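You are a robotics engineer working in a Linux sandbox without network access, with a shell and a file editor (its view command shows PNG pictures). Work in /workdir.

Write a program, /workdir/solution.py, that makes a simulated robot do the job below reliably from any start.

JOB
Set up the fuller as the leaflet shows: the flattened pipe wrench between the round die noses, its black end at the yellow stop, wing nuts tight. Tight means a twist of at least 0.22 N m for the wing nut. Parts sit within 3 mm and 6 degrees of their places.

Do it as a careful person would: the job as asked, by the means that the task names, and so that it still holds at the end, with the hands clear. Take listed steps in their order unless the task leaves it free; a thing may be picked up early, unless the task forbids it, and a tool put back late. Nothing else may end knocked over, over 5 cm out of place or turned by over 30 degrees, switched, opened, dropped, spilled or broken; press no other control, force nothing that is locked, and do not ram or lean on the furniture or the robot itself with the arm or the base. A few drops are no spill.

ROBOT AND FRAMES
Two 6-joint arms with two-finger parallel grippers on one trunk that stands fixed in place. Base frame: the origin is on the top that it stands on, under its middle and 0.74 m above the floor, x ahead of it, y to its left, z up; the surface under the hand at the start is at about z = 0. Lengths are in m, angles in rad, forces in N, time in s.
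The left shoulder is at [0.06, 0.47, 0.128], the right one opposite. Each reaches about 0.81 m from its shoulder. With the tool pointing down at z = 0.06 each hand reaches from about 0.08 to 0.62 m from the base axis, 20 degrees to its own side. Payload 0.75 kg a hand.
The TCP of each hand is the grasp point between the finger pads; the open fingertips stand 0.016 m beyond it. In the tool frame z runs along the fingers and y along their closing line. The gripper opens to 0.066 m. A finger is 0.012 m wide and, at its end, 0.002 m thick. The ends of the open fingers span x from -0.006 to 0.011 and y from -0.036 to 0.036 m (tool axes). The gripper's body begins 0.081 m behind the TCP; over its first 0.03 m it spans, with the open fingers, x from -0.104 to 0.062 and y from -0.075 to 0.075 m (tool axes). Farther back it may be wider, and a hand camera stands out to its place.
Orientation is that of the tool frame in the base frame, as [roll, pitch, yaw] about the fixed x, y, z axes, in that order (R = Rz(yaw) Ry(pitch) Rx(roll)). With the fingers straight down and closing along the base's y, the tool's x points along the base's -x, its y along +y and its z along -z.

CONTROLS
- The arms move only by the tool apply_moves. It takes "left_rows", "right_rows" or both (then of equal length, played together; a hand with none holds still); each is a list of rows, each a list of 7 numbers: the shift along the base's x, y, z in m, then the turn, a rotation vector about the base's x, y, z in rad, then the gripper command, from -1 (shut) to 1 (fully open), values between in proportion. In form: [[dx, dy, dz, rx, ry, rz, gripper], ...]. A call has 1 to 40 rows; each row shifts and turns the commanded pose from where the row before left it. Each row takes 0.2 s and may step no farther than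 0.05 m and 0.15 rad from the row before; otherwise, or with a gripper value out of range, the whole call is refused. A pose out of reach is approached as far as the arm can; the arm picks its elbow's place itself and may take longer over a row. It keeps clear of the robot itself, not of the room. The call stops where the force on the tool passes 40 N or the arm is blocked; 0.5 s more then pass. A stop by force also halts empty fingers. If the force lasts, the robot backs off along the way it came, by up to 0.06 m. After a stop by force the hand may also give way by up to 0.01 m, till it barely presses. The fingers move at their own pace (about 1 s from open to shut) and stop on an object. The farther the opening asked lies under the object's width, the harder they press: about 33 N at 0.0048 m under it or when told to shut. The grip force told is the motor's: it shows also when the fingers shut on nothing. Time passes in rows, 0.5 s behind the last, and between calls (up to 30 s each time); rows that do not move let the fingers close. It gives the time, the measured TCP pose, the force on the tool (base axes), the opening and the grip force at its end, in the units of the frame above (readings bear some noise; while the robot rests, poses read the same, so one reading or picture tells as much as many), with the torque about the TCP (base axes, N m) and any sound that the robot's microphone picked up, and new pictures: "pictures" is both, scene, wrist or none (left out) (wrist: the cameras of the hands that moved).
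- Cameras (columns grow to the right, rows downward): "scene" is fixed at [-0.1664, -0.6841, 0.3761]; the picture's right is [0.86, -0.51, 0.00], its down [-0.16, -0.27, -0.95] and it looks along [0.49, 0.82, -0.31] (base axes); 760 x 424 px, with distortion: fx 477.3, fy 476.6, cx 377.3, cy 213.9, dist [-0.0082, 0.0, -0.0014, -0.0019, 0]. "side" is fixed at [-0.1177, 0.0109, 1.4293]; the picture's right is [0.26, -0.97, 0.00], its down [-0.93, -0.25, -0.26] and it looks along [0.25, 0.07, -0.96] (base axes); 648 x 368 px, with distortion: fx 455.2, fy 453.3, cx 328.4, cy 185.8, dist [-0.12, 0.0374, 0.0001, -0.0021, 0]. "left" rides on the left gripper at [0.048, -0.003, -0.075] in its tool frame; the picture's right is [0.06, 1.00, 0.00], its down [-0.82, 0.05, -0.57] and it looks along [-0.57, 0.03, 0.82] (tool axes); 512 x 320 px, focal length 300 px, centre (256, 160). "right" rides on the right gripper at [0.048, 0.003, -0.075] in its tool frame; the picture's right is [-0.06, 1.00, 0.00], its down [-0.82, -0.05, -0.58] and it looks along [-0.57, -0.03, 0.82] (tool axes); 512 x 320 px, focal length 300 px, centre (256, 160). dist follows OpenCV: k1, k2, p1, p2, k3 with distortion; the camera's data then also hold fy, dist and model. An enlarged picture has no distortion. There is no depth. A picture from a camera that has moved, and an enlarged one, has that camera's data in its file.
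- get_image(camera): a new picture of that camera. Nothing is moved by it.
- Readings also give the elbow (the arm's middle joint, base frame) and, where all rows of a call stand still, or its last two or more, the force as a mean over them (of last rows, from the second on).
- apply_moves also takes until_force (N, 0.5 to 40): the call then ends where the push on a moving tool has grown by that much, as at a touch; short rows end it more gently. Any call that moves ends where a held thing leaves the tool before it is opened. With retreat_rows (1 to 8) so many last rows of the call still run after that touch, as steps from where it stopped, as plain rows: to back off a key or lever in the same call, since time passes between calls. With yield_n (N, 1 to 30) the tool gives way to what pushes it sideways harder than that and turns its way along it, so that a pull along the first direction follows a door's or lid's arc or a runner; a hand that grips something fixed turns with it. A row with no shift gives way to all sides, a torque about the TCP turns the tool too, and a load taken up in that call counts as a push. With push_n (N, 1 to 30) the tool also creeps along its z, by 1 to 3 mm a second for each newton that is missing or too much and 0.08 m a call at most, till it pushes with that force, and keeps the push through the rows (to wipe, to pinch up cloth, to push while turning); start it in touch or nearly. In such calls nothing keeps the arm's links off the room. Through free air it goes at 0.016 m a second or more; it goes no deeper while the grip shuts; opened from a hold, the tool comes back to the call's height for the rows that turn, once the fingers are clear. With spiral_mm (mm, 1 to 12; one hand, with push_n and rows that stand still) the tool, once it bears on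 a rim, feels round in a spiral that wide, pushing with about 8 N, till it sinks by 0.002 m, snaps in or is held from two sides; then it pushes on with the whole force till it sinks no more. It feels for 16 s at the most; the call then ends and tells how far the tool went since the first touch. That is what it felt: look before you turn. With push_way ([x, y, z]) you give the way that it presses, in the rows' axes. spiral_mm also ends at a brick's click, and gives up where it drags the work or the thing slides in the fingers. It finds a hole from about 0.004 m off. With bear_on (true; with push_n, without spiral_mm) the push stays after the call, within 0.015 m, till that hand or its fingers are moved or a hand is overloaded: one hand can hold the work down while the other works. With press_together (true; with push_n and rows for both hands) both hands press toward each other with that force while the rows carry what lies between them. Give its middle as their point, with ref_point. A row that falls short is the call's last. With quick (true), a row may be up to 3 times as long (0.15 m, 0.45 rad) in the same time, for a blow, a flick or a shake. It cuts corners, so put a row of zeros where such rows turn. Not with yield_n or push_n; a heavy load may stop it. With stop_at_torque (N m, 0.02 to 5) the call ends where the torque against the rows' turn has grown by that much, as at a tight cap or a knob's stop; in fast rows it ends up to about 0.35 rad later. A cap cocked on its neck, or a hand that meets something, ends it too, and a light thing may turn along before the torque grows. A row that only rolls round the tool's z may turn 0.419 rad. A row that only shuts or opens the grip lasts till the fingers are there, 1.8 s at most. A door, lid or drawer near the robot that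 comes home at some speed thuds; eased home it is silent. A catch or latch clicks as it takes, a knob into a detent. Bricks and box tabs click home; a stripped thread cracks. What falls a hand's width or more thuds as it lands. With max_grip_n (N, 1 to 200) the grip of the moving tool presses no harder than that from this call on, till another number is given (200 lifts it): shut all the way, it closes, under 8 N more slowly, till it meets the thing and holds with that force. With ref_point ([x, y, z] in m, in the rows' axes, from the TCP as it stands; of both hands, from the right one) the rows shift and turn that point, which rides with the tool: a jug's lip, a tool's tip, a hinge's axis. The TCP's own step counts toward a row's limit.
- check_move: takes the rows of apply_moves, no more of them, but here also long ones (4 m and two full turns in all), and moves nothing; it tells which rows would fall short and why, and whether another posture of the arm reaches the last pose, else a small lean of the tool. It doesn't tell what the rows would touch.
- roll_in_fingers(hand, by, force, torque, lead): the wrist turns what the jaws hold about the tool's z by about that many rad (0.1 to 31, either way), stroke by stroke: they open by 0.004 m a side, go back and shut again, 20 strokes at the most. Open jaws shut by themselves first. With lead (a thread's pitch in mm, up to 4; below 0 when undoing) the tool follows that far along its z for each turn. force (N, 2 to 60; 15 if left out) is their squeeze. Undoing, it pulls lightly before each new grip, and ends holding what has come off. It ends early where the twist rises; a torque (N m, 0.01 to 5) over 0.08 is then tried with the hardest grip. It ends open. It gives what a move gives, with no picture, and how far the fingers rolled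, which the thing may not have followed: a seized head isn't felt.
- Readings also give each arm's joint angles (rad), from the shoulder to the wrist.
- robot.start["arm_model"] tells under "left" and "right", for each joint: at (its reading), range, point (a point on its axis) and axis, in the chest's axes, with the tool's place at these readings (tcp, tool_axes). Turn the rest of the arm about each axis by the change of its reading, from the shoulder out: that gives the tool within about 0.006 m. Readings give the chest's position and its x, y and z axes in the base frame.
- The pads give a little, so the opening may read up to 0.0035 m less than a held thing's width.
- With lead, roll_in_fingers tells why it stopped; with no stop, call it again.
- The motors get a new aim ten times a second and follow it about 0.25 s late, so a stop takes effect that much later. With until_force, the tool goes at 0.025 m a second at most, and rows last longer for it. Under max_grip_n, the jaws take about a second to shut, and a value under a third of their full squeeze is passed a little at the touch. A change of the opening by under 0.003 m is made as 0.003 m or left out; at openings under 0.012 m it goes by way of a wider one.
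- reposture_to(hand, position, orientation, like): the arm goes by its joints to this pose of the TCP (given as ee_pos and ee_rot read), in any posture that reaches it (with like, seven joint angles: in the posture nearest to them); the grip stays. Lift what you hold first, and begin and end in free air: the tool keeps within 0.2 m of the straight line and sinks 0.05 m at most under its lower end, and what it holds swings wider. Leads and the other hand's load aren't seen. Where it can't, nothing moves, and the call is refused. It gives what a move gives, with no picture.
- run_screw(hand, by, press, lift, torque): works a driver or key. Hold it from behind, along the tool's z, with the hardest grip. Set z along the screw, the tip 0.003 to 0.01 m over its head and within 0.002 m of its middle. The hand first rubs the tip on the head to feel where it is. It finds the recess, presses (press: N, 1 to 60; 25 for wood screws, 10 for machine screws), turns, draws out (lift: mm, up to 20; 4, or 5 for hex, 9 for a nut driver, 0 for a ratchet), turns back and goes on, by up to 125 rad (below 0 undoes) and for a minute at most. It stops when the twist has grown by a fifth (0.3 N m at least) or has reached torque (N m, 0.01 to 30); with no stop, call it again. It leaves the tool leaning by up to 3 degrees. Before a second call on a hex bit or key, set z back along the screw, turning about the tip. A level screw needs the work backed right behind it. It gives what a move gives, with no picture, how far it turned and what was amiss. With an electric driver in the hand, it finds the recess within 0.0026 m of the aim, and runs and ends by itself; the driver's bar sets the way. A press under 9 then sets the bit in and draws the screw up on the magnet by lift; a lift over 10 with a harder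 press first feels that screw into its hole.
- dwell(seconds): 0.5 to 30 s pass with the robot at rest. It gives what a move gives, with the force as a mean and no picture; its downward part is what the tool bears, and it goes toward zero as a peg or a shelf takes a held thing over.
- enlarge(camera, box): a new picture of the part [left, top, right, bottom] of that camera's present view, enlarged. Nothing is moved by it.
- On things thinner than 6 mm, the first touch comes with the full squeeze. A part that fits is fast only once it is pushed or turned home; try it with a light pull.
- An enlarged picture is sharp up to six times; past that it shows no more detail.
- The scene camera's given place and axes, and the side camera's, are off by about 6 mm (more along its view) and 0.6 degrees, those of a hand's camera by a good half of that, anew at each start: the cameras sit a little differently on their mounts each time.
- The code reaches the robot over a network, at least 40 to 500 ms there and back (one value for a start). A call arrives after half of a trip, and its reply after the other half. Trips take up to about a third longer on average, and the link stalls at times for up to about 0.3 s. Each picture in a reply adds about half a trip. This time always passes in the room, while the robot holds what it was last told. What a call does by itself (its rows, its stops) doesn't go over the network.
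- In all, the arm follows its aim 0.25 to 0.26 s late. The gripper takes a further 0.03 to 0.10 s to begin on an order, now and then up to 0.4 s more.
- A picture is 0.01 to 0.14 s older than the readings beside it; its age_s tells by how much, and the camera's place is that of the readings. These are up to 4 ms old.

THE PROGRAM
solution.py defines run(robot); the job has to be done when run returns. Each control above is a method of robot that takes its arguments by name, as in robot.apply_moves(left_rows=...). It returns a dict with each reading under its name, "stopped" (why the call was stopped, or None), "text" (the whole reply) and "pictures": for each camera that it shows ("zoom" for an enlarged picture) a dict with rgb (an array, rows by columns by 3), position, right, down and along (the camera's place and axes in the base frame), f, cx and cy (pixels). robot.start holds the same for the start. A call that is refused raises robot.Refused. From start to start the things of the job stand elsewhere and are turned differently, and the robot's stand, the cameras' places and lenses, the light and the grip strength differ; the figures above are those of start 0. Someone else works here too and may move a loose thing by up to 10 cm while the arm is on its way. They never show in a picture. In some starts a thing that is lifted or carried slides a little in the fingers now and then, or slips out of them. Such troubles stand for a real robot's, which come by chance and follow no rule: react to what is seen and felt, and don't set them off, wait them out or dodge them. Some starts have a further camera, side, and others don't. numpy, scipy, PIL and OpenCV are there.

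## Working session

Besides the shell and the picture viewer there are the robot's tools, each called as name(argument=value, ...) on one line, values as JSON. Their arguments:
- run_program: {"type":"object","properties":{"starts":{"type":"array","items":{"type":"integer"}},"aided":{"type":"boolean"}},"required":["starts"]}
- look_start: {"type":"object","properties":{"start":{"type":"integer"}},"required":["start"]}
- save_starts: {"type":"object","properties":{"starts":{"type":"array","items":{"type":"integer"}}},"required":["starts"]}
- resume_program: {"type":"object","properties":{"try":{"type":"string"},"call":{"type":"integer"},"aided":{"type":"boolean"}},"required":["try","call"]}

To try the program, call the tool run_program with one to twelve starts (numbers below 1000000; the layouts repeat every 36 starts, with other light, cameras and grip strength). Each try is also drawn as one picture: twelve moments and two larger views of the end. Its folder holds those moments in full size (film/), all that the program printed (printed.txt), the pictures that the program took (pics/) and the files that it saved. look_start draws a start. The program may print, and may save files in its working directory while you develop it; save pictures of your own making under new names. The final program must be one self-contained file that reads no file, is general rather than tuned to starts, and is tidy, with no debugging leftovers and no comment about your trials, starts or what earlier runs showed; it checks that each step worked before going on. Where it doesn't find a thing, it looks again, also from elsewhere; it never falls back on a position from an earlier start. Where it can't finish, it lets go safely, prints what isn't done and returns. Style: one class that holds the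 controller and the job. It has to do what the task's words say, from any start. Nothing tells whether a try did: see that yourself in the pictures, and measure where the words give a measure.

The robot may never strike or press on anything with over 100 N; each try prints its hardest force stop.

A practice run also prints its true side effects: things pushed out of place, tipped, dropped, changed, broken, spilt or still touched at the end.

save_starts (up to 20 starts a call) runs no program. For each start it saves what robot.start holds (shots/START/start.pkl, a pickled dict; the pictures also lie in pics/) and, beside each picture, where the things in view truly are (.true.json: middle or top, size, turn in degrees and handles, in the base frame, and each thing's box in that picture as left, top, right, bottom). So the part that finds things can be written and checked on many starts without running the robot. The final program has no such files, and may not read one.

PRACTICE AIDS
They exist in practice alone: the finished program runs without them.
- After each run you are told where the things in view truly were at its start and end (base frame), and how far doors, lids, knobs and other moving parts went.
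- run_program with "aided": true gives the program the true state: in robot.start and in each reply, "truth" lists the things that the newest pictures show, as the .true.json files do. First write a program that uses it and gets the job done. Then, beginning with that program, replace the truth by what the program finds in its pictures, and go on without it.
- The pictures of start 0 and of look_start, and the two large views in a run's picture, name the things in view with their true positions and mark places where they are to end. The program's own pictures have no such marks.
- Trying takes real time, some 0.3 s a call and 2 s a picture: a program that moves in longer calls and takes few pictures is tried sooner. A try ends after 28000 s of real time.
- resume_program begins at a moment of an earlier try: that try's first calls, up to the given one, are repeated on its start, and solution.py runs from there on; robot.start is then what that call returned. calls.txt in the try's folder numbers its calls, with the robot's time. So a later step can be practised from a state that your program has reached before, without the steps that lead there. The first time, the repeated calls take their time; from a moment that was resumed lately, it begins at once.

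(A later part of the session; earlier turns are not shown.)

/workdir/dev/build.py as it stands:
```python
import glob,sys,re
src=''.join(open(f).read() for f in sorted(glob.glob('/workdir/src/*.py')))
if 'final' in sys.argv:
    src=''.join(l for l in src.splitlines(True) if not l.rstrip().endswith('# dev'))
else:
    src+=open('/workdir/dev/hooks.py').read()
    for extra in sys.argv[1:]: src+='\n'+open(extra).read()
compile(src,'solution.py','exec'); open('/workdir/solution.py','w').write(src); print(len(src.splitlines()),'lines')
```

```bash
cd /workdir && python3 dev/build.py && wc -l src/*.py && cat src/a_geometry.py src/b_models.py
```

```text
1686 lines
  194 src/a_geometry.py
   93 src/b_models.py
  264 src/c_vision.py
  102 src/d_arm.py
   55 src/e_parts.py
  113 src/f_core.py
  188 src/g_find.py
  140 src/h_move.py
  136 src/i_plan.py
  337 src/j_handle.py
    4 src/z_run.py
 1626 total
import itertools
from collections import Counter
from contextlib import suppress
from types import SimpleNamespace as Record

import cv2
import numpy as np
from scipy.spatial import ConvexHull, cKDTree
from scipy.spatial.transform import Rotation

MM = 0.001
DEG = np.pi / 180
X, Y, Z = np.eye(3)


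# ---------------------------------------------------------------- poses (4 x 4 matrices)

def turn(vector):
    return cv2.Rodrigues(np.asarray(vector, float))[0]


def turn_vector(matrix):
    return Rotation.from_matrix(matrix).as_rotvec()


def pose(place=(0, 0, 0), axes=None):
    result = np.eye(4)
    result[:3, 3] = place
    if axes is not None:
        result[:3, :3] = axes
    return result


def spun(vector):
    return pose(axes=turn(vector))


def inverse(frame):
    return pose(-frame[:3, :3].T @ frame[:3, 3], frame[:3, :3].T)


def carry(frame, points):
    return np.asarray(points) @ frame[:3, :3].T + frame[:3, 3]


def nudged(frame, step):
    """The frame shifted by step[:3] and turned about its own origin by step[3:]."""
    step = np.r_[step, np.zeros(6 - len(step))]
    return pose(frame[:3, 3] + step[:3], turn(step[3:]) @ frame[:3, :3])


def gap(start, end):
    """The step that nudges start onto end."""
    return np.r_[end[:3, 3] - start[:3, 3], turn_vector(end[:3, :3] @ start[:3, :3].T)]


def raised(frame, height):
    return nudged(frame, Z * height)


def backed(frame, distance):
    return frame @ pose(-Z * distance)


def heading(frame):
    """The frame stood upright, with its x keeping its compass direction."""
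    return pose(frame[:3, 3], turn(Z * np.arctan2(frame[1, 0], frame[0, 0])))


def skew(vector):
    return np.cross(np.eye(3), vector)


def length(vector):
    return float(np.linalg.norm(vector))


def unit(vectors):
    return vectors / (np.linalg.norm(vectors, axis=-1, keepdims=True) + 1e-12)


# ---------------------------------------------------------------- shapes built of convex solids

def solid(points_mm, paint):
    points = np.asarray(points_mm, float) * MM
    hull = ConvexHull(points)
    _, first, face_of = np.unique(hull.equations.round(6) + 0.0, axis=0, return_index=True, return_inverse=True)
    return Record(points=points, hull=hull, planes=hull.equations[first], face_of=face_of.ravel(), paint=paint)


def block(xs, ys, zs, paint):
    return solid(list(itertools.product(xs, ys, zs)), paint)


def circle(radius, sides=32):
    angles = np.arange(sides) * 2 * np.pi / sides
    return radius * np.c_[np.cos(angles), np.sin(angles)]


def post(x, y, rings, paint, sides=32):
    """An upright round solid through rings of (radius, height)."""
    return solid([(x + u, y + v, z) for radius, z in rings for u, v in circle(radius, sides)], paint)


def collar(x, inner, outer, zs, paint):
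    """Four walls round a rectangular opening; inner and outer are half sizes."""
    walls = [block((x + s * inner[0], x + s * outer[0]), (-outer[1], outer[1]), zs, paint) for s in (1, -1)]
    return walls + [block((x - inner[0], x + inner[0]), (s * inner[1], s * outer[1]), zs, paint) for s in (1, -1)]


def depth_in(piece, points):
    return -(points @ piece.planes[:, :3].T + piece.planes[:, 3]).max(axis=1)


def covered(solids, points):
    return np.any([depth_in(piece, points) > 0 for piece in solids] + [np.zeros(len(points), bool)], axis=0)


def edge_samples(piece, others, spacing):
    """Rows of point, direction and the two face normals, along those edges of a solid that show."""
    rows = []
    for facet, corners in enumerate(piece.hull.simplices):
        for corner, neighbour in enumerate(piece.hull.neighbors[facet]):
            one, two = piece.face_of[facet], piece.face_of[neighbour]
            if one < two:
                a, b = piece.points[np.delete(corners, corner)]
                count = int(length(b - a) / spacing + 0.4321) or 1
                for share in (np.arange(count) + 0.5) / count:
                    rows.append(np.r_[a + share * (b - a), unit(b - a), piece.planes[one, :3], piece.planes[two, :3]])
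    rows = np.array(rows)
    points, normals, hair = rows[:, :3], (rows[:, 6:9], rows[:, 9:]), 0.03 * MM
    alike = [other for other in others if other.paint == piece.paint]
    shows = np.zeros(len(rows), bool)
    for normal, other in (normals, normals[::-1]):
        outward = unit(other - normal * (other * normal).sum(axis=1, keepdims=True))
        bare = ~covered(others, points + hair * (normal - 3 * outward))
        flush = covered(alike, points + hair * (3 * outward - normal)) & ~covered(others, points + hair * (3 * outward + normal))
        shows |= bare & ~flush
    return rows[shows]


def face_samples(piece, others, spacing):
    """Rows of point and normal, spread evenly over the bare faces of a solid."""
    corners = piece.points[piece.hull.simplices]
    areas = np.linalg.norm(np.cross(corners[:, 1] - corners[:, 0], corners[:, 2] - corners[:, 0]), axis=1) / 2
    count = int(areas.sum() / spacing ** 2) + 4
    facets = np.searchsorted(np.cumsum(areas), (np.arange(count) + 0.5) / count * areas.sum())
    u, v = np.sqrt(np.arange(1, count + 1) * 0.7548777 % 1), np.arange(1, count + 1) * 0.5698403 % 1
    points = np.einsum("nk,nkd->nd", np.c_[1 - u, u * (1 - v), u * v], corners[facets])
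    normals = piece.hull.equations[facets, :3]
    return np.c_[points, normals][~covered(others, points + 0.03 * MM * normals)]


def shape(solids, bores=(), spacing=2.0):
    """A thing's model. Bores are the mouths of round holes: (x, y, z, radius, 1 if facing up or else -1)."""
    spacing *= MM
    edges, faces = [], []
    for piece in solids:
        others = [other for other in solids if other is not piece]
        edges.append(np.insert(edge_samples(piece, others, spacing), 12, piece.paint, axis=1))
        faces.append(np.insert(face_samples(piece, others, 1.5 * spacing), 6, piece.paint, axis=1))
    faces, ring = np.vstack(faces), np.c_[circle(1, 24), np.zeros(24)]
    for x, y, z, radius, facing in bores:
        centre = np.array([x, y, z]) * MM
        edges.append(np.c_[centre + radius * MM * ring, np.cross(Z, ring), np.tile(facing * Z, (24, 1)), -ring, np.full(24, solids[0].paint)])
        faces = faces[np.linalg.norm(faces[:, :3] - centre, axis=1) > radius * MM]
    edges = np.vstack(edges)
    corners = np.vstack([piece.points for piece in solids])
    skin = np.vstack([edges[:, :3], faces[:, :3]])
    skin = skin[np.unique((skin / (1.5 * spacing)).round(), axis=0, return_index=True)[1]]
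    return Record(solids=solids, edges=edges, smooth=(edges[:, 6:9] * edges[:, 9:12]).sum(axis=1) > 0.9, faces=faces, skin=skin,
                  corners=corners[ConvexHull(corners).vertices], middle=faces[:, :3].mean(axis=0), spacing=spacing)


def lowest(model, frame):
    return carry(frame, model.corners)[:, 2].min()


def distance_to(solids, points):
    """About how far each point is from the nearest of the solids; below zero inside."""
    return -np.max([depth_in(piece, points) for piece in solids], axis=0)


def hidden(solids, points, eye):
    """Which points have one of the solids between them and the eye."""
    result = np.zeros(len(points), bool)
    for piece in solids:
        near = points @ piece.planes[:, :3].T + piece.planes[:, 3] + 0.05 * MM
        far = piece.planes[:, :3] @ eye + piece.planes[:, 3] + 0.05 * MM
        share = near / np.where(near == far, 1e-12, near - far)
        enter = np.where(near > 0, np.where(far > 0, 2, share), 0).max(axis=1)
        leave = np.where((near <= 0) & (far > 0), share, 1).min(axis=1)
        result |= enter < leave
    return result


# ---------------------------------------------------------------- the things, in mm, upright on z = 0

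BLUE, YELLOW, GREEN, RED, BRASS, BLACK, STEEL, WOOD, PAPER = range(9)
BOTH = (1, -1)
STUD_Y, FRONT_POCKET_X = 75, -100
LEAFLET_PROFILE, LEAFLET_HALF_WIDTH = [(-96, 0), (37, 265), (96, 0)], 210


def base_shape():
    solids = [block((-34.4, 59.4), (-124.7, 124.7), (0, 12), BLUE), block((-127.2, -34.4), (-35, 35), (0, 12), BLUE),
              block((46.5, 55.3), (-21.7, 21.7), (12, 60.7), YELLOW)]
    solids += collar(0, (7.6, 22.6), (15.7, 30.7), (12, 24.2), BLUE)
    solids += collar(FRONT_POCKET_X, (12.6, 16.6), (18.7, 22.7), (12, 24.2), BLUE)
    for side in BOTH:
        solids += [post(0, side * STUD_Y, [(6, 12), (6, 77.2)], STEEL, 16), post(0, side * STUD_Y, [(4.7, 77.2), (4.7, 92.3)], STEEL, 16)]
        solids += [post(x, side * 110, [(6.3, 12), (6.3, 16.2)], STEEL, 6) for x in (-20, 44.8)]
    return shape(solids, spacing=4)


def rack_shape(round_dies=()):
    """The rack with its two flat dies, and with those round ones that are given with their poses."""
    solids = [block((-54.7, 54.7), (-75, 75), (0, 16.8), WOOD)]
    solids += [solid(carry(frame, model.solids[0].points) / MM, BLACK) for model, frame in round_dies]
    solids += [block((-12, 12), (75 * side, 97 * side), (0, 3), BLACK) for side in BOTH]
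    solids += [block((28, 42), (18, 62), (16.8, 68), STEEL), block((-42, -28), (-62, -18), (16.8, 38), STEEL)]
    return shape(solids, spacing=4)


def die_shape(height, nose_up):
    profile = [(7, 0), (-7, 0)] + [(7 * np.cos(a), height - 7 + 7 * np.sin(a)) for a in np.linspace(0, np.pi, 11)]
    return shape([solid([(x, 22 * side, z if nose_up else height - z) for x, z in profile for side in BOTH], BLACK)])


def rest_shape():
    solids = [block((-12, 12), (-16, 16), (0, 14), GREEN), block((-6.8, 6.8), (-7.8, 7.8), (14, 26.3), GREEN),
              block((-7, 7), (-21, 21), (26.3, 34), GREEN)]
    ear = [(13.5, 34), (21, 34), (21, 46), (17, 46), (13.5, 41)]
    return shape(solids + [solid([(x, side * y, z) for x in (7, -7) for y, z in ear], GREEN) for side in BOTH])


def wrench_shape():
    """The black end points to -x and the loop to +y."""
    def stretch(sections, paint):
        return solid([(x, side * half, z) for x, half, zs in sections for side in BOTH for z in zs], paint)
    solids = [stretch([(-108.5, 15, (0, 4.5)), (-29, 15, (0, 4.5))], BLACK), stretch([(-29, 15, (0, 4.5)), (17, 11.7, (0, 14))], BLACK),
              block((17, 59), (-12, 12), (0, 14), RED), block((59, 100), (-13, 13), (0, 16), RED),
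              block((100, 109), (-13, 13), (0, 16), STEEL), block((66, 74), (13, 35), (0, 16), RED),
              block((88, 96), (13, 35), (0, 16), RED), block((74, 88), (30, 35), (0, 16), RED)]
    return shape(solids, spacing=3)


def sleeve_shape():
    return shape([post(0, 0, [(11, 0), (11, 54)], STEEL)], [(0, 0, 54, 6.6, 1), (0, 0, 0, 6.6, -1)])


def guide_shape():
    solids = collar(0, (7.6, 22.6), (17, 90), (0, 12), BLUE) + collar(0, (7.6, 22.6), (12.8, 27.8), (12, 26), BLUE)
    return shape(solids, [(0, side * STUD_Y, z, 6.6, facing) for side in BOTH for z, facing in ((12, 1), (0, -1))], spacing=3)


def nut_shape():
    wing = [(7.3, 1.8), (16, 5.9), (22, 14), (21.9, 20), (19, 24), (14, 24), (7.5, 12.3)]
    wings = [solid([(side * x, y, z) for x, z in wing for y in (2.2, -2.2)], BRASS) for side in BOTH]
    return shape([post(0, 0, [(10.2, 0), (10.2, 11.7)], BRASS)] + wings, [(0, 0, 11.7, 5.5, 1), (0, 0, 0, 5.5, -1)], spacing=1.5)


def leaflet_shape():
    return shape([solid([(x, side * LEAFLET_HALF_WIDTH, z) for x, z in LEAFLET_PROFILE for side in BOTH], PAPER)], spacing=9)


def robot_shape():
    """The feet of both arms, and the mast that leans back between them."""
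    solids = [post(50, 470 * side, [(105, 0), (105, 22), (70, 80)], BLACK, 12) for side in BOTH]
    solids += [block((-150, 0), (415 * side, 525 * side), (0, 75), BLACK) for side in BOTH]
    mast = [(x + u, v, z) for x, z in ((0, 50), (-190, 500)) for u, v in circle(28, 8)]
    return shape(solids + [post(0, 0, [(50, 0), (50, 35), (38, 80)], BLACK, 12), solid(mast, BLACK)], spacing=9)


# A finger in the tool frame, on the +y side of a shut gripper: its tapering body and the knuckle above it.
FINGER = [np.array([(8.6, 0, 16), (8.6, 2, 16), (-1.2, 0, 16), (-1.2, 2, 16),
                    (21.5, 6.3, -48), (21.5, 29.8, -48), (-24.6, 6.3, -48), (-24.6, 29.8, -48)]) * MM,
          np.array(list(itertools.product((4, 27.3), (5.5, 36), (-47, -56)))) * MM]
# The three straight edges that make its outline in the hand camera's picture.
FINGER_LINES = np.array([[(8.64, 1.9, 16), (17.9, 21.9, -30)], [(-1.19, -0.09, 16), (8.64, -0.09, 16)],
                         [(-17.97, 4.6, -30), (-1.19, -0.09, 16)]]) * MM

# The gripper's body, its camera and the wrist, in the tool frame.
HAND = [block((-104, 62), (-75, 75), (-125, -81), BLACK), block((25, 62), (-24, 24), (-81, -66), BLACK),
        block((-24, 24), (-58, 58), (-81, -56), BLACK), block((-55, 55), (-50, 50), (-255, -125), BLACK)]
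FINGER_SOLIDS = [solid(points / MM, BLACK) for points in FINGER]
PAD = np.array([3.7, 0, 12]) * MM
```

```bash
cd /workdir && cat src/c_vision.py
```

```text
# ---------------------------------------------------------------- pictures

# Each paint against the table's colour: mean and spread of warmth, greenness and lightness (logarithms).
PAINTS = {BLUE: ((-0.68, -0.06, -0.47), (0.11, 0.04, 0.3)), YELLOW: ((0.4, 0.15, -0.25), (0.14, 0.06, 0.3)),
          GREEN: ((-0.32, 0.16, -0.5), (0.1, 0.06, 0.3)), RED: ((0.18, -0.29, -0.47), (0.15, 0.08, 0.3)),
          BRASS: ((0.34, 0.085, -0.3), (0.11, 0.055, 0.35)), BLACK: ((-0.31, -0.06, -0.68), (0.1, 0.04, 0.2)),
          STEEL: ((-0.29, -0.04, -0.18), (0.1, 0.035, 0.25)), WOOD: ((0.11, -0.035, -0.38), (0.06, 0.03, 0.2)),
          PAPER: ((-0.3, -0.03, 0.25), (0.08, 0.035, 0.2))}
# The warmth and greenness that all paints fade to in the shade.
HAZE = (-0.35, -0.05)


def camera_of(picture):
    u, _, v = np.linalg.svd(np.c_[picture["right"], picture["down"], picture["along"]])
    return pose(picture["position"], u @ v)


def project(view, points):
    """Pixels of points that are given in the camera's frame."""
    return points[..., :2] / np.maximum(points[..., 2:], 0.005) * view.focal + view.centre


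def rays(view, pixels):
    return np.c_[(pixels - view.centre) / view.focal, np.ones(len(pixels))] @ view.frame[:3, :3].T


def on_level(view, pixels, height):
    """Where the pixels' rays meet a level plane."""
    ways = rays(view, pixels)
    return view.frame[:3, 3] + ways * (height - view.frame[2, 3]) / np.minimum(ways[:, 2:], -0.02)


def sample(image, pixels):
    flat = pixels.reshape(-1, 2).astype(np.float32)
    padded = np.pad(flat, ((0, 1024 - len(flat) % 1024), (0, 0))).reshape(-1, 1024, 2)
    values = cv2.remap(image, padded, None, cv2.INTER_LINEAR).reshape(-1, *image.shape[2:])
    return values[:len(flat)].reshape(*pixels.shape[:-1], *image.shape[2:])


def finger_points(points, side, width):
    return (points + Y * width / 2) * (1, side, 1)


def make_view(picture, frame, mount, width, table):
    """A hand camera's picture, prepared for fitting. Mount is the camera's pose in the tool frame."""
    rgb = cv2.GaussianBlur(picture["rgb"].astype(np.float32), (0, 0), 0.8) / np.float32(table)
    view = Record(rgb=rgb, focal=picture["f"], centre=np.array([picture["cx"], picture["cy"]]) - 0.5, frame=frame, blurred={})
    free = np.ones(rgb.shape[:2], np.uint8)
    for side, points in itertools.product(BOTH, FINGER):
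        pixels = project(view, carry(inverse(mount), finger_points(points, side, width)))
        cv2.fillConvexPoly(free, cv2.convexHull(pixels.round().astype(np.int32)), 0)
    view.free = cv2.erode(free, np.ones((5, 5), np.uint8), borderValue=0).astype(np.float32)
    red, green, blue = np.moveaxis(np.log(rgb + 0.01), 2, 0)
    hues, lightness, view.likeness = (red - blue, green - (red + blue) / 2), (red + green + blue) / 3, {}
    for paint, (mean, spread) in PAINTS.items():
        lighter = lightness - mean[2]
        misses = [(hue - own - 0.7 * (own - haze) * np.minimum(lighter, 0)) / sigma for hue, own, haze, sigma in zip(hues, mean, HAZE, spread)]
        view.likeness[paint] = 1 / (1 + (sum(miss ** 2 for miss in misses + [lighter / spread[2]]) / 4) ** 3)
    return view


def likeness(view, pixels, paints):
    """How well the picture matches each row's paint at that row's pixels."""
    result = np.zeros(pixels.shape[:-1], np.float32)
    for paint in np.unique(paints).astype(int):
        result[paints == paint] = sample(view.likeness[paint], pixels[paints == paint])
    return result


def unhidden(view, model, frame, points, others):
    """Which of a model's points the view shows, with the fingers, the model itself and other things in the way."""
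    seen = carry(inverse(view.frame) @ frame, points)
    shown = (seen[:, 2] > 0.02) & (sample(view.free, project(view, seen)) > 0.99)
    for other, place in [(model, frame)] + list(others):
        into = inverse(place)
        shown[shown] = ~hidden(other.solids, carry(into @ frame, points[shown]), carry(into, view.frame[:3, 3]))
    return shown


def outline(view, model, frame, others=()):
    """The edge samples that a view shows: their points and pixels, outward normals in the picture, and paints."""
    edges = model.edges
    to_eye = carry(inverse(frame), view.frame[:3, 3]) - edges[:, :3]
    first, second = (to_eye * edges[:, 6:9]).sum(axis=1) > 0, (to_eye * edges[:, 9:12]).sum(axis=1) > 0
    keep = np.where(model.smooth, first != second, first | second)
    keep[keep] = unhidden(view, model, frame, edges[keep, :3], others)
    edges, into = edges[keep], inverse(view.frame) @ frame
    pixels, ahead, outside = (project(view, carry(into, edges[:, :3] + 1e-4 * way))
                              for way in (0, edges[:, 3:6], edges[:, 6:9] + edges[:, 9:12]))
    normals = unit(ahead - pixels)[:, ::-1] * (1, -1)
    normals *= np.where((normals * (outside - pixels)).sum(axis=1, keepdims=True) < 0, -1, 1)
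    weights = np.clip(np.linalg.norm(ahead - pixels, axis=1) * model.spacing / 1e-4 / 4, 0.05, 1)
    return Record(points=edges[:, :3], pixels=pixels, normals=normals, paints=edges[:, 12], rim=(first != second)[keep], weights=weights)


def seek(view, line, reach):
    """For each edge sample, the offset (px) along its normal to the likeliest edge in the picture, and the trust in it."""
    steps = np.arange(-reach - 2, reach + 2.01, 0.5)
    pixels = line.pixels[:, None] + steps[:, None] * line.normals[:, None]
    along = line.normals[:, None, ::-1] * (1, -1)
    profile = sum(sample(view.rgb, pixels + shift * along) for shift in (-1.5, 0, 1.5)) / 3
    slope = np.linalg.norm(profile[:, 2:] - profile[:, :-2], axis=2)
    before, peak, after = slope[:, 2:-4], slope[:, 3:-3], slope[:, 4:-2]
    painted = likeness(view, pixels, line.paints)
    inner, outer = painted[:, :-8], painted[:, 8:]
    match = np.where(line.rim[:, None], inner * (1 - 0.6 * outer), 0.7 * np.maximum(inner, outer))
    trust = peak ** 2 / (peak ** 2 + 0.02 ** 2) * (0.2 + 0.8 * match) * (peak >= before) * (peak > after)
    trust *= sample(view.free, pixels[:, 4:-4]) > 0.99
    best = (trust * np.exp(-0.5 * (steps[4:-4] / (0.6 * reach)) ** 2)).argmax(axis=1)
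    rows = np.arange(len(best))
    before, peak, after = before[rows, best], peak[rows, best], after[rows, best]
    return steps[4:-4][best] + 0.25 * (before - after) / np.minimum(before - 2 * peak + after, -1e-9), trust[rows, best]


def pull(view, points, normals, pivot):
    """How far (px) points move along their normals for each part of a step of their thing about the pivot."""
    seen = carry(inverse(view.frame), points)
    slope = (np.c_[normals, -(normals * seen[:, :2]).sum(axis=1) / seen[:, 2]] * view.focal / seen[:, 2:]) @ view.frame[:3, :3].T
    return np.c_[slope, np.cross(points - pivot, slope)]


def spread_of(*sigmas):
    """The information matrix of independent errors."""
    return np.diag(1 / np.hstack(sigmas) ** 2)


def fit(view, model, frame, expected, prior, reaches=(6, 4, 3, 2, 2), others=()):
    """Pull a model from a first pose onto a view's edges, held by the prior to the pose that is expected."""
    seen, support, count = np.zeros((6, 6)), 0.0, 0.0
    for reach in reaches:
        line = outline(view, model, frame, others)
        count = line.weights.sum()
        if count < 3:
            return Record(frame=frame, seen=np.zeros((6, 6)), support=0.0, count=count)
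        offsets, trust = seek(view, line, reach)
        slopes = pull(view, carry(frame, line.points), line.normals, frame[:3, 3])
        noise = 1.0 + 0.25 * reach
        step = np.zeros(6)
        for scale in (0.6 * reach, 0.35 * reach, 0.3 * reach):
            misses = offsets - slopes @ step
            weights = line.weights * trust / (1 + (misses / scale) ** 2) ** 2 / noise ** 2
            seen = slopes.T @ (slopes * weights[:, None])
            step = np.linalg.solve(seen + prior, slopes.T @ (weights * offsets) + prior @ gap(frame, expected))
        frame = nudged(frame, step)
        support = (line.weights * trust * np.exp(-0.5 * (misses / 0.9) ** 2)).sum() / count
    return Record(frame=frame, seen=seen, support=support, count=count)


def coverage(view, model, frame, others=()):
    """The share of a model's shown faces that have their paint, and the share of its front that is shown."""
    to_eye = unit(carry(inverse(frame), view.frame[:3, 3]) - model.faces[:, :3])
    facing = (to_eye * model.faces[:, 3:6]).sum(axis=1)
    faces, facing = model.faces[facing > 0], facing[facing > 0]
    shown = unhidden(view, model, frame, faces[:, :3], others)
    if not shown.any():
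        return 0.0, 0.0
    pixels = project(view, carry(inverse(view.frame) @ frame, faces[shown, :3]))
    return np.average(likeness(view, pixels, faces[shown, 6]), weights=facing[shown]), facing[shown].sum() / facing.sum()


def slide(view, model, frame, reach, others=(), count=1):
    """Scores and poses, best first, that lay the model on the picture when it is shifted across it by up to reach px."""
    line = outline(view, model, frame, others)
    line = Record(**{name: values[::len(line.pixels) // 120 + 1] for name, values in vars(line).items()})
    if len(line.pixels) < 6:
        return []
    level = int(np.clip(np.log2(reach / 6), 0, 3))
    step = 1.25 * 2 ** level
    offsets = step * np.arange(-(reach // step), reach // step + 1)
    shifts = np.dstack(np.meshgrid(offsets, offsets))
    pixels = line.pixels[:, None, None] + shifts
    normals = line.normals[:, None, None] * max(step, 1.6)
    if level not in view.blurred:
        view.blurred[level] = cv2.GaussianBlur(view.rgb, (0, 0), 0.35 * step)
    contrast = np.linalg.norm(np.subtract(*sample(view.blurred[level], np.array([pixels + 0.7 * normals, pixels - 0.7 * normals]))), axis=-1)
    inner, outer = likeness(view, pixels - normals, line.paints), likeness(view, pixels + normals, line.paints)
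    match = np.where(line.rim[:, None, None], inner * (1 - 0.6 * outer), 0.7 * np.maximum(inner, outer))
    free = sample(view.free, pixels) * line.weights[:, None, None]
    scores = (free * contrast / (contrast + 0.06) * (0.2 + 0.8 * match)).sum(axis=0) / (free.sum(axis=0) + 0.3 * line.weights.sum())
    peaks = np.flatnonzero(scores >= cv2.dilate(scores, np.ones((5, 5))))
    depth = carry(inverse(view.frame) @ frame, line.points)[:, 2].mean()
    return [(scores.flat[peak], nudged(frame, view.frame[:3, :2] @ shifts.reshape(-1, 2)[peak] * depth / view.focal))
            for peak in peaks[np.argsort(-scores.ravel()[peaks])[:count]]]


def refit(view, model, expected, firm, loose, others, guesses=()):
    """The model fitted where it is expected under the firm prior; or round there under the loose one, if that fits clearly better."""
    stayed = fit(view, model, expected, expected, firm, (5, 3, 2, 2), others)
    starts = [expected, *guesses] + [frame for _, frame in slide(view, model, expected, 30, others, 2)]
    moved = max((fit(view, model, start, expected, loose, (12, 8, 5, 3, 2, 2), others) for start in starts), key=lambda one: one.support)
    stayed.note = moved.note = "%.2f %.2f%s" % (stayed.support, moved.support, " SLID" * bool(moved.support > stayed.support + 0.08))  # dev
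    return moved if moved.support > stayed.support + 0.08 else stayed


def patches(view, paint, others):
    """The middle and the area (px) of each patch of a paint that none of the known things accounts for."""
    mask = ((view.likeness[paint] > 0.5) & (view.free > 0.5)).astype(np.uint8)
    for model, frame in others:
        for piece in model.solids:
            seen = carry(inverse(view.frame) @ frame, piece.points)
            if seen[:, 2].max() > 0.05:
                corners = cv2.convexHull(np.clip(project(view, seen), -9e3, 9e3).round().astype(np.int32))
                cv2.fillConvexPoly(mask, corners, 0)
                cv2.polylines(mask, [corners], True, 0, 5)
    mask = cv2.morphologyEx(cv2.morphologyEx(mask, cv2.MORPH_CLOSE, np.ones((3, 3))), cv2.MORPH_OPEN, np.ones((3, 3)))
    _, _, stats, middles = cv2.connectedComponentsWithStats(mask)
    return list(zip(middles[1:], stats[1:, cv2.CC_STAT_AREA]))


def table_colour(pictures):
    pixels = np.vstack([picture["rgb"][:80:2, ::2].reshape(-1, 3) for picture in pictures]).astype(float) + 1
    warmth = np.log(pixels[:, 0] / pixels[:, 2])
    counts, bounds = np.histogram(warmth, np.arange(-0.1, 0.9, 0.01))
    commonest = bounds[np.convolve(counts, np.ones(9), "same").argmax()]
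    return np.median(pixels[abs(warmth - commonest) < 0.08], axis=0)


def find_leaflet(views):
    """The pose at which the leaflet's front covers the most paper, and has the least just outside its rim."""
    across, up = (grid.ravel() for grid in np.meshgrid(np.linspace(-1.1, 1.1, 12), np.linspace(-0.1, 1.1, 8)))
    foot, top = np.array(LEAFLET_PROFILE[:2]) * MM
    points = np.c_[foot[0] + up * (top[0] - foot[0]), across * LEAFLET_HALF_WIDTH * MM, up * top[1]]
    inside = (abs(across) < 1) & (up > 0) & (up < 1)
    best, spans = np.array([0.62, 0.0, 0.0]), np.array([0.21, 0.35, 35 * DEG])
    for _ in range(3):
        trials = best + spans * np.array(list(itertools.product(np.linspace(-1, 1, 11), repeat=3)))
        placed = np.array([carry(pose((x, y, 0), turn(Z * yaw)), points) for x, y, yaw in trials])
        scores = np.zeros(len(trials))
        for view in views:
            pixels = project(view, carry(inverse(view.frame), placed))
            paper = sample(cv2.blur(cv2.dilate(view.likeness[PAPER], np.ones((5, 5))), (13, 13)), pixels)
            scores += (sample(view.free, pixels) * np.where(inside, paper - 0.4, -0.7 * paper)).sum(axis=1)
        best, spans = trials[scores.argmax()], spans / 3.5
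    return pose((*best[:2], 0), turn(Z * best[2])) if scores.max() > 5 else None


def fit_mount(pictures, mount, width):
    """The camera's true pose in the tool frame, from the outline of the open fingers in its pictures."""
    grey = cv2.GaussianBlur(np.mean([picture["rgb"].mean(axis=2) for picture in pictures], axis=0).astype(np.float32), (0, 0), 0.7)
    view = Record(focal=pictures[0]["f"], centre=np.array([pictures[0]["cx"], pictures[0]["cy"]]) - 0.5, frame=np.eye(4))
    shares = np.linspace(0.1, 0.9, 12)[:, None]
    lines = [(side, finger_points(a + shares * (b - a), side, width)) for side in BOTH for a, b in FINGER_LINES]
    points, prior = np.vstack([line for _, line in lines]), spread_of([4 * MM] * 3, [0.3 * DEG] * 3)
    tool = inverse(mount)
    for reach in (36, 30, 20, 12, 8, 4, 3, 2):
        pixels = project(view, carry(tool, points))
        ends = pixels.reshape(len(lines), -1, 2)
        normals = np.repeat(unit(ends[:, -1] - ends[:, 0])[:, ::-1] * (1, -1) * [[side] for side, _ in lines], len(shares), axis=0)
        steps = np.arange(-reach, reach + 0.01, 0.25)
        places = pixels[:, None] + steps[:, None] * normals[:, None]
        profile, inside = sample(grey, places), sample(np.ones_like(grey), places) > 0.99
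        rise = np.log((profile[:, 6:] + 1) / (profile[:, :-6] + 1)) * inside[:, 6:] * inside[:, :-6]
        rise = rise if reach > 4 else rise * (profile[:, 6:] + profile[:, :-6])
        offsets, found = steps[3:-3][rise.argmax(axis=1)], rise.max(axis=1) > 0.3 * np.median(rise.max(axis=1))
        slopes, step = pull(view, carry(tool, points), normals, np.zeros(3)), np.zeros(6)
        about_camera = np.r_[np.zeros(3), gap(tool, inverse(mount))[3:]]
        about_camera[:3] = (inverse(mount) @ inverse(tool))[:3, 3]
        for scale in (1.0, 0.4, 0.2, 0.1):
            weights = found / (1 + ((offsets - slopes @ step) / (scale * reach + 0.2)) ** 2) ** 2
            step = np.linalg.solve(slopes.T @ (slopes * weights[:, None]) + prior, slopes.T @ (weights * offsets) + prior @ about_camera)
        tool = pose(step[:3], turn(step[3:])) @ tool
    return inverse(tool)
```

```bash
cd /workdir && cat src/d_arm.py src/e_parts.py src/f_core.py
```

```text
# ---------------------------------------------------------------- an arm's geometry

JOINTS = [0, 1, 3, 4, 5, 6]
OPEN = 0.066
# Beyond these angles the controller holds that the arm would meet the robot's body, or the arm is too straight to steer.
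WAIST_LIMIT, ELBOW_LIMITS = 1.338, (0.3, 2.82)
DOWN = np.diag([-1.0, 1.0, -1.0])


def angle_about(axis, start, end):
    return np.arctan2(axis @ skew(start) @ end, start @ end - (axis @ start) * (axis @ end))


def forward(arm, joints):
    """The tool's pose, and for each joint its axis and a point on it."""
    moved, axes, points = np.eye(4), [], []
    for axis, point, angle in zip(arm.axes, arm.points, joints):
        axes.append(moved[:3, :3] @ axis)
        points.append(carry(moved, point))
        rotation = turn(axis * angle)
        moved = moved @ pose(point - rotation @ point, rotation)
    return moved @ arm.tool, np.array(axes), np.array(points)


def arm_of(model, chest):
    """The arm with all its joints at zero."""
    u, _, v = np.linalg.svd(np.transpose(model["tool_axes"]))
    arm = Record(axes=unit(np.array(model["axis"])[JOINTS]), points=np.array(model["point"])[JOINTS] + chest,
                 tool=pose(np.add(model["tcp"], chest), u @ v))
    tool, axes, points = forward(arm, -np.array(model["at"])[JOINTS])
    limits = np.array(model["range"])[JOINTS] + (0.1, -0.1)
    limits[0], limits[2] = (-WAIST_LIMIT, WAIST_LIMIT), ELBOW_LIMITS
    return Record(axes=axes, points=points, tool=tool, limits=limits, wrist=carry(inverse(tool), points[4]))


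def backward(arm, tool):
    """The joint angles, elbow up, that bring the tool to a pose; out of reach the elbow comes out straight."""
    axes, (_, shoulder, elbow, _, wrist, _) = arm.axes, arm.points
    reach = carry(tool, arm.wrist) - shoulder
    waist = angle_about(axes[0], wrist - shoulder, reach)
    upper, lower = elbow - shoulder, wrist - elbow
    cosine = (reach @ reach - upper @ upper - lower @ lower) / (2 * length(upper) * length(lower))
    bend = np.arccos(np.clip(cosine, -1, 1)) - angle_about(axes[2], upper, lower)
    lift = angle_about(axes[1], upper + turn(axes[2] * bend) @ lower, turn(-axes[0] * waist) @ reach)
    rest = turn(-axes[2] * bend) @ turn(-axes[1] * lift) @ turn(-axes[0] * waist) @ tool[:3, :3] @ arm.tool[:3, :3].T
    pointing = rest @ axes[5]
    twist = angle_about(axes[3], skew(axes[4]) @ axes[5], pointing)
    pitch = angle_about(axes[4], axes[5], turn(-axes[3] * twist) @ pointing)
    roll = angle_about(axes[5], axes[4], turn(-axes[4] * pitch) @ turn(-axes[3] * twist) @ rest @ axes[4])
    return np.array([waist, lift, bend, twist, pitch, roll])


def twists(axes, points, at):
    """The step of a frame at a point for a turn about each of the axes."""
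    return np.r_[np.cross(axes, at - points).T, axes.T]


def sag(joints):
    """How far the joints' aims lie from where gravity lets them come to rest."""
    radius = 0.306 * np.sin(joints[1] + 0.197) + 0.3 * np.sin(joints[1] + joints[2])
    return np.array([0, -0.045 * radius, -0.007, 0, -0.003, 0])


def drawn_in(arm, frame, reach):
    """The frame, shifted level toward the shoulder until the wrist is within this distance of it."""
    offset = carry(frame, arm.wrist) - arm.points[1]
    excess = length(offset[:2]) - np.sqrt(max(reach ** 2 - offset[2] ** 2, 0.04))
    return nudged(frame, -unit(offset[:2]) * max(excess, 0))


def in_steps(arm, corners, shift, angle):
    """Joint angles along straight lines through the corners, no farther apart than this shift and angle of the tool."""
    result = [corners[0]]
    for start, end in zip(corners, corners[1:]):
        frames = [forward(arm, joints)[0] for joints in np.linspace(start, end, 5)]
        steps = np.array([gap(*pair) for pair in zip(frames, frames[1:])])
        count = 4 * max(np.linalg.norm(steps[:, :3], axis=1).max() / shift, np.linalg.norm(steps[:, 3:], axis=1).max() / angle)
        result += list(np.linspace(start, end, int(count) + 2)[1:])
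    return result


def rows_through(arm, stations, opening):
    frames = [forward(arm, joints)[0] for joints in stations]
    return [[*gap(*pair).tolist(), float(np.clip(2 * opening / OPEN - 1, -1, 1))] for pair in zip(frames, frames[1:])]


def clearance(frame, opening, obstacles, load=None, shut=None):
    """How clear of the table and the obstacles the hand is at a pose, with a load (model, pose in the tool frame),
    or with its fingers anywhere between shut and this opening."""
    local = carry(inverse(frame), obstacles[:, :3])
    near = (abs(local) < (0.17, 0.14, 0.3)).all(axis=1) & (local[:, 2] < (0.17 if load else 0.05))
    local, leeway = local[near], obstacles[near, 3]
    nearest_half = np.clip(abs(local[:, 1]) - 5.3 * MM + 0.27 * local[:, 2], (shut or opening) / 2, opening / 2)
    mirrored = np.c_[local[:, 0], abs(local[:, 1]) - nearest_half, local[:, 2]]
    gaps = np.minimum(distance_to(HAND, local), distance_to(FINGER_SOLIDS, mirrored))
    corners = [piece.points for piece in HAND] + [finger_points(FINGER[0], side, opening) for side in BOTH]
    if load:
        gaps = np.minimum(gaps, distance_to(load[0].solids, carry(inverse(load[1]), local)))
        corners.append(carry(load[1], load[0].corners))
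    return min((gaps * leeway).min(initial=1), 3 * carry(frame, np.vstack(corners))[:, 2].min())


# ---------------------------------------------------------------- the parts: how they may lie, are held, and are to end

def stance(model, down):
    """The model on the table, with one of its directions pointing down."""
    frame = pose(axes=Rotation.align_vectors([-Z], [unit(np.array(down, float))])[0].as_matrix())
    return raised(frame, -lowest(model, frame))


def grasps_of(model, pinches, flips):
    """The poses of the tool, in a part's frame, at which it can pinch the part without touching it elsewhere."""
    grasps, skin = [], np.insert(model.skin + Z, 3, 1, axis=1)
    for (point, line, width, cost, fitting), flip, tilt in itertools.product(pinches, flips, np.arange(-170, 181, 10) * DEG):
        along = turn(line * tilt) @ -Z
        axes = np.c_[np.cross(flip * line, along), flip * line, along]
        frame = pose(np.array(point) * MM + Z * 3 * MM * abs(np.sin(tilt)) - axes @ PAD, axes)
        if clearance(raised(frame, 1), (width + 8) * MM, skin) > 2 * MM:
            grasps.append(Record(frame=frame, width=width * MM, cost=cost, fitting=fitting))
    return grasps


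def kind_of(model, paint, downs=(-Z,), turns=1, pinches=(), goals=(), entry=0, heavy=False):
    """Downs: the sides that it can lie on. Turns: how many turns about z leave it alike. Pinches: the pads' middle, their closing
    line, the width between them, and a cost for carrying and one for fitting it so. Goals: its poses on the base. Entry: how far it
    has to be lowered into them."""
    painted = model.faces[model.faces[:, 6] == paint]
    return Record(model=model, paint=paint, key=painted[:, :3].mean(axis=0), area=len(painted) * (1.5 * model.spacing) ** 2 / 4,
                  stances=[stance(model, down) for down in downs], turns=turns, entry=entry * MM, heavy=heavy,
                  alike=[spun(Z * 2 * np.pi * index / turns) for index in range(turns)],
                  grasps=grasps_of(model, pinches, BOTH[:1 + turns % 2]),
                  goals=[pose(np.array(goal[:3]) * MM, turn(Z * sum(goal[3:]) * DEG)) for goal in goals])


def all_kinds():
    """The kinds of parts, in the leaflet's order."""
    nut_pinches = [((0, 0, 7), turn(Z * yaw * DEG) @ Y, 20.4, abs(yaw) / 30, 0) for yaw in (0, 18, -18, 36, -36)] + [((0, 0, 14), X, 44, 1, 2)]
    wrench_pinches = [((21.5, 0, 7), Y, 24, 0.5, 0), ((33, 0, 7), Y, 24, 0, 0), ((50.5, 0, 7), Y, 24, 3, 1)]
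    kinds = {
        "short die": kind_of(die_shape(34, True), BLACK, (-Z, X, Y), 2, [((0, 0, 21), Y, 44, 0, 0), ((0, 0, 21), X, 14, 0.5, 6)], [(0, 0, 12)], 12.2),
        "stock rest": kind_of(rest_shape(), GREEN, (-Z, (1, 0, 0.16), (0, 1, -0.19), Z), 2, [((0, 0, 31), Y, 42, 0, 0), ((0, 0, 27), X, 14, 0, 6)],
                              [(FRONT_POCKET_X, 0, 12)], 12.2),
        "wrench": kind_of(wrench_shape(), RED, (-Z, Z, -Y), 1, wrench_pinches, [(-62.5, 0, 46, 180)], 14.7, True),
        "sleeve": kind_of(sleeve_shape(), STEEL, (-Z, X), 24, [((0, 0, 40), Y, 22, 0, 0)], [(0, side * STUD_Y, 12) for side in BOTH], 80.3),
        "guide": kind_of(guide_shape(), BLUE, (-Z, Z, X), 2, [((0, 0, 19), Y, 55.6, 0, 0), ((0, 0, 19), X, 25.6, 0, 2.5)], [(0, 0, 66)], 26.3, True),
        "wing nut": kind_of(nut_shape(), BRASS, (-Z, (0, 12.3, 8), Z), 2, nut_pinches, [(0, side * STUD_Y, 87) for side in BOTH], 5.8),
        "long die": kind_of(die_shape(64, False), BLACK, (X, Y, Z), 2, [((0, 0, 53), Y, 44, 0, 0), ((0, 0, 53), X, 14, 0.5, 4)], [(0, 0, 53)], 39)}
    kinds["sleeve"].alike += [pose(Z * 54 * MM, turn(Y * np.pi)) @ alike for alike in kinds["sleeve"].alike]
    return kinds


RACK_SLOTS = {"short die": pose(np.array([-35, 40, 4]) * MM), "long die": pose(np.array([35, -40, 4]) * MM)}
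# The tool's pose on a wing nut that it turns; the nut's height when it is down on the guide; its thread's pitch.
NUT_GRIP = pose(np.array([2.5, 0, 19]) * MM, DOWN)
NUT_SEAT, PITCH = 78 * MM, 1.5 * MM


# The spread of an arm's unknown errors: lasting joint offsets, passing ones, the tool's mounting, the arm's stand.
ARM_ERRORS = np.r_[np.array([0.7, 0.3, 0.3, 2.2, 1.6, 3.0, 0.05, 0.05, 0.07, 0.12, 0.2, 0.15]) * DEG,
                   [1 * MM] * 3, [0.15 * DEG] * 3, [1.5 * MM] * 3, [0.25 * DEG] * 3]
ALL_ERRORS = np.r_[ARM_ERRORS, ARM_ERRORS, 0.03, 0.03, 8 * DEG]
STICTION = np.array([5, 8, 6, 2, 1, 5]) * 1e-3
CONVINCING, FAINT = 0.42, 0.3
RELAY_COST, DETOUR_COST = 4, 20
BEARING = 7.5
# The twist (N m) that the wing nuts get beyond the wrist's own friction.
TIGHTENING = 0.5
# The places over which the left hand, and mirrored the right one, looks all round.
OUTLOOKS = [(0.272, 0.258, 0.28), (0.34, 0.12, 0.25), (0.2, 0.2, 0.2), (0.34, 0.42, 0.22)]


class Setback(Exception):
    """A step did not work out and has to be tried anew."""


class Fitter:
    """The controller of both arms and the job of setting up the fuller."""

    def __init__(self, robot):
        self.robot, self.now = robot, robot.start
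        self.hands = [self.new_hand("left", 1, 0), self.new_hand("right", -1, 24)]
        self.errors, self.doubt = np.zeros(len(ALL_ERRORS)), np.diag(ALL_ERRORS ** 2)
        self.kinds = all_kinds()
        self.base = Record(model=base_shape(), frame=None, leeway=3)
        self.rack = Record(model=rack_shape(), frame=None, leeway=2)
        self.leaflet = Record(model=leaflet_shape(), frame=None, leeway=0.5)
        self.parts = [Record(name=name, kind=kind, model=kind.model, frame=None, leeway=1, floor=0.0, last=None, goal=None, seat=None, tight=False)
                      for name, kind in self.kinds.items() for _ in kind.goals]
        self.mishaps = Counter()
        self.trunk = Record(model=robot_shape(), frame=np.eye(4), leeway=0.4)
        self.things = [self.trunk, self.base, self.rack, self.leaflet] + self.parts

    # ------------------------------------------------------------ where the hands truly are

    def new_hand(self, name, side, first):
        hand = Record(name=name, side=side, arm=arm_of(self.now["arm_model"][name], self.now["chest position"]),
                      slots=np.arange(first, first + 24), slack=np.zeros(6), opening=OPEN, held=None, grasp=None, table=None)
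        hand.mount = inverse(self.reading(hand)) @ camera_of(self.now["pictures"][name])
        hand.joints = backward(hand.arm, self.reading(hand))
        return hand

    def reading(self, hand):
        return pose(self.now[hand.name + "_ee_pos"], Rotation.from_euler("xyz", self.now[hand.name + "_ee_rot"]).as_matrix())

    def corrections(self, hand):
        """The joint offsets, the stand's displacement and the tool's, as learnt from the pictures of the base."""
        lasting, passing, tool, stand = self.errors[hand.slots].reshape(4, 6)
        shoulder = pose(hand.arm.points[1])
        return lasting + passing, nudged(shoulder, stand) @ inverse(shoulder), nudged(np.eye(4), tool)

    def tool(self, hand, joints=None):
        """The true pose of the tool at these joint readings, or at the present ones."""
        offsets, stand, tool = self.corrections(hand)
        return stand @ forward(hand.arm, (hand.joints if joints is None else joints) + offsets)[0] @ tool

    def joints_for(self, hand, frame):
        offsets, stand, tool = self.corrections(hand)
        return backward(hand.arm, inverse(stand) @ frame @ inverse(tool)) - offsets

    def forget(self, hand, amount):
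        """Let the passing offsets fade, as they do when the arm moves or its load changes."""
        keep = np.ones(len(self.errors))
        keep[hand.slots[6:12]] = np.exp(-amount)
        self.errors *= keep
        self.doubt = self.doubt * np.outer(keep, keep) + np.diag((1 - keep ** 2) * ALL_ERRORS ** 2)

    def sway(self, view, point):
        """How each error would seem to move a thing at this point in the view."""
        hand = view.hand
        tool, axes, points = forward(hand.arm, view.joints + self.corrections(hand)[0])
        joints, turned = twists(axes, points, point), tool[:3, :3]
        result = np.zeros((6, len(self.errors)))
        result[:, hand.slots] = -np.c_[joints, joints, np.r_[turned, 0 * turned], twists(turned.T, tool[:3, 3], point),
                                       np.eye(6, 3), twists(np.eye(3), hand.arm.points[1], point)]
        return result

    def anchor(self, view, others=(), reach=30, least=0.24):
        """Fit the base in a view, up to reach px from where it is expected, and learn the arm's errors from it."""
        base = self.base
        if outline(view, base.model, base.frame, others).weights.sum() < 15:
            return False
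        sway = self.sway(view, base.frame[:3, 3])
        sway[[0, 1, 5], [-3, -2, -1]] = 1
        expected = sway @ self.doubt @ sway.T + np.diag(np.r_[[0.1 * MM] * 3, [0.03 * DEG] * 3] ** 2)
        prior = np.linalg.inv(expected)
        found = fit(view, base.model, base.frame, base.frame, prior, (5, 3, 2, 2), others)
        starts = [base.frame] + [frame for _, frame in slide(view, base.model, base.frame, reach, others, reach // 15)]
        for start in starts:
            other = fit(view, base.model, start, base.frame, prior, (14, 10, 7, 5, 3, 2, 2), others)
            found = other if other.support > found.support + 0.02 else found
        view.support = found.support  # dev
        if found.support < least:
            return False
        gain = self.doubt @ sway.T @ prior
        change = gain @ gap(base.frame, found.frame)
        self.errors += change
        self.doubt -= gain @ (expected - np.linalg.inv(prior + found.seen)) @ gain.T
        base.frame = nudged(base.frame, [change[-3], change[-2], 0, 0, 0, change[-1]])
        for part in self.parts:
            if part.seat is not None:
                part.frame = base.frame @ part.seat
        view.frame = self.tool(view.hand, view.joints) @ view.hand.mount
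        return True

    def view(self, hand, picture, joints, width):
        view = make_view(picture, self.tool(hand, joints) @ hand.mount, hand.mount, width, hand.table)
        view.hand, view.joints = hand, joints
        return view
```

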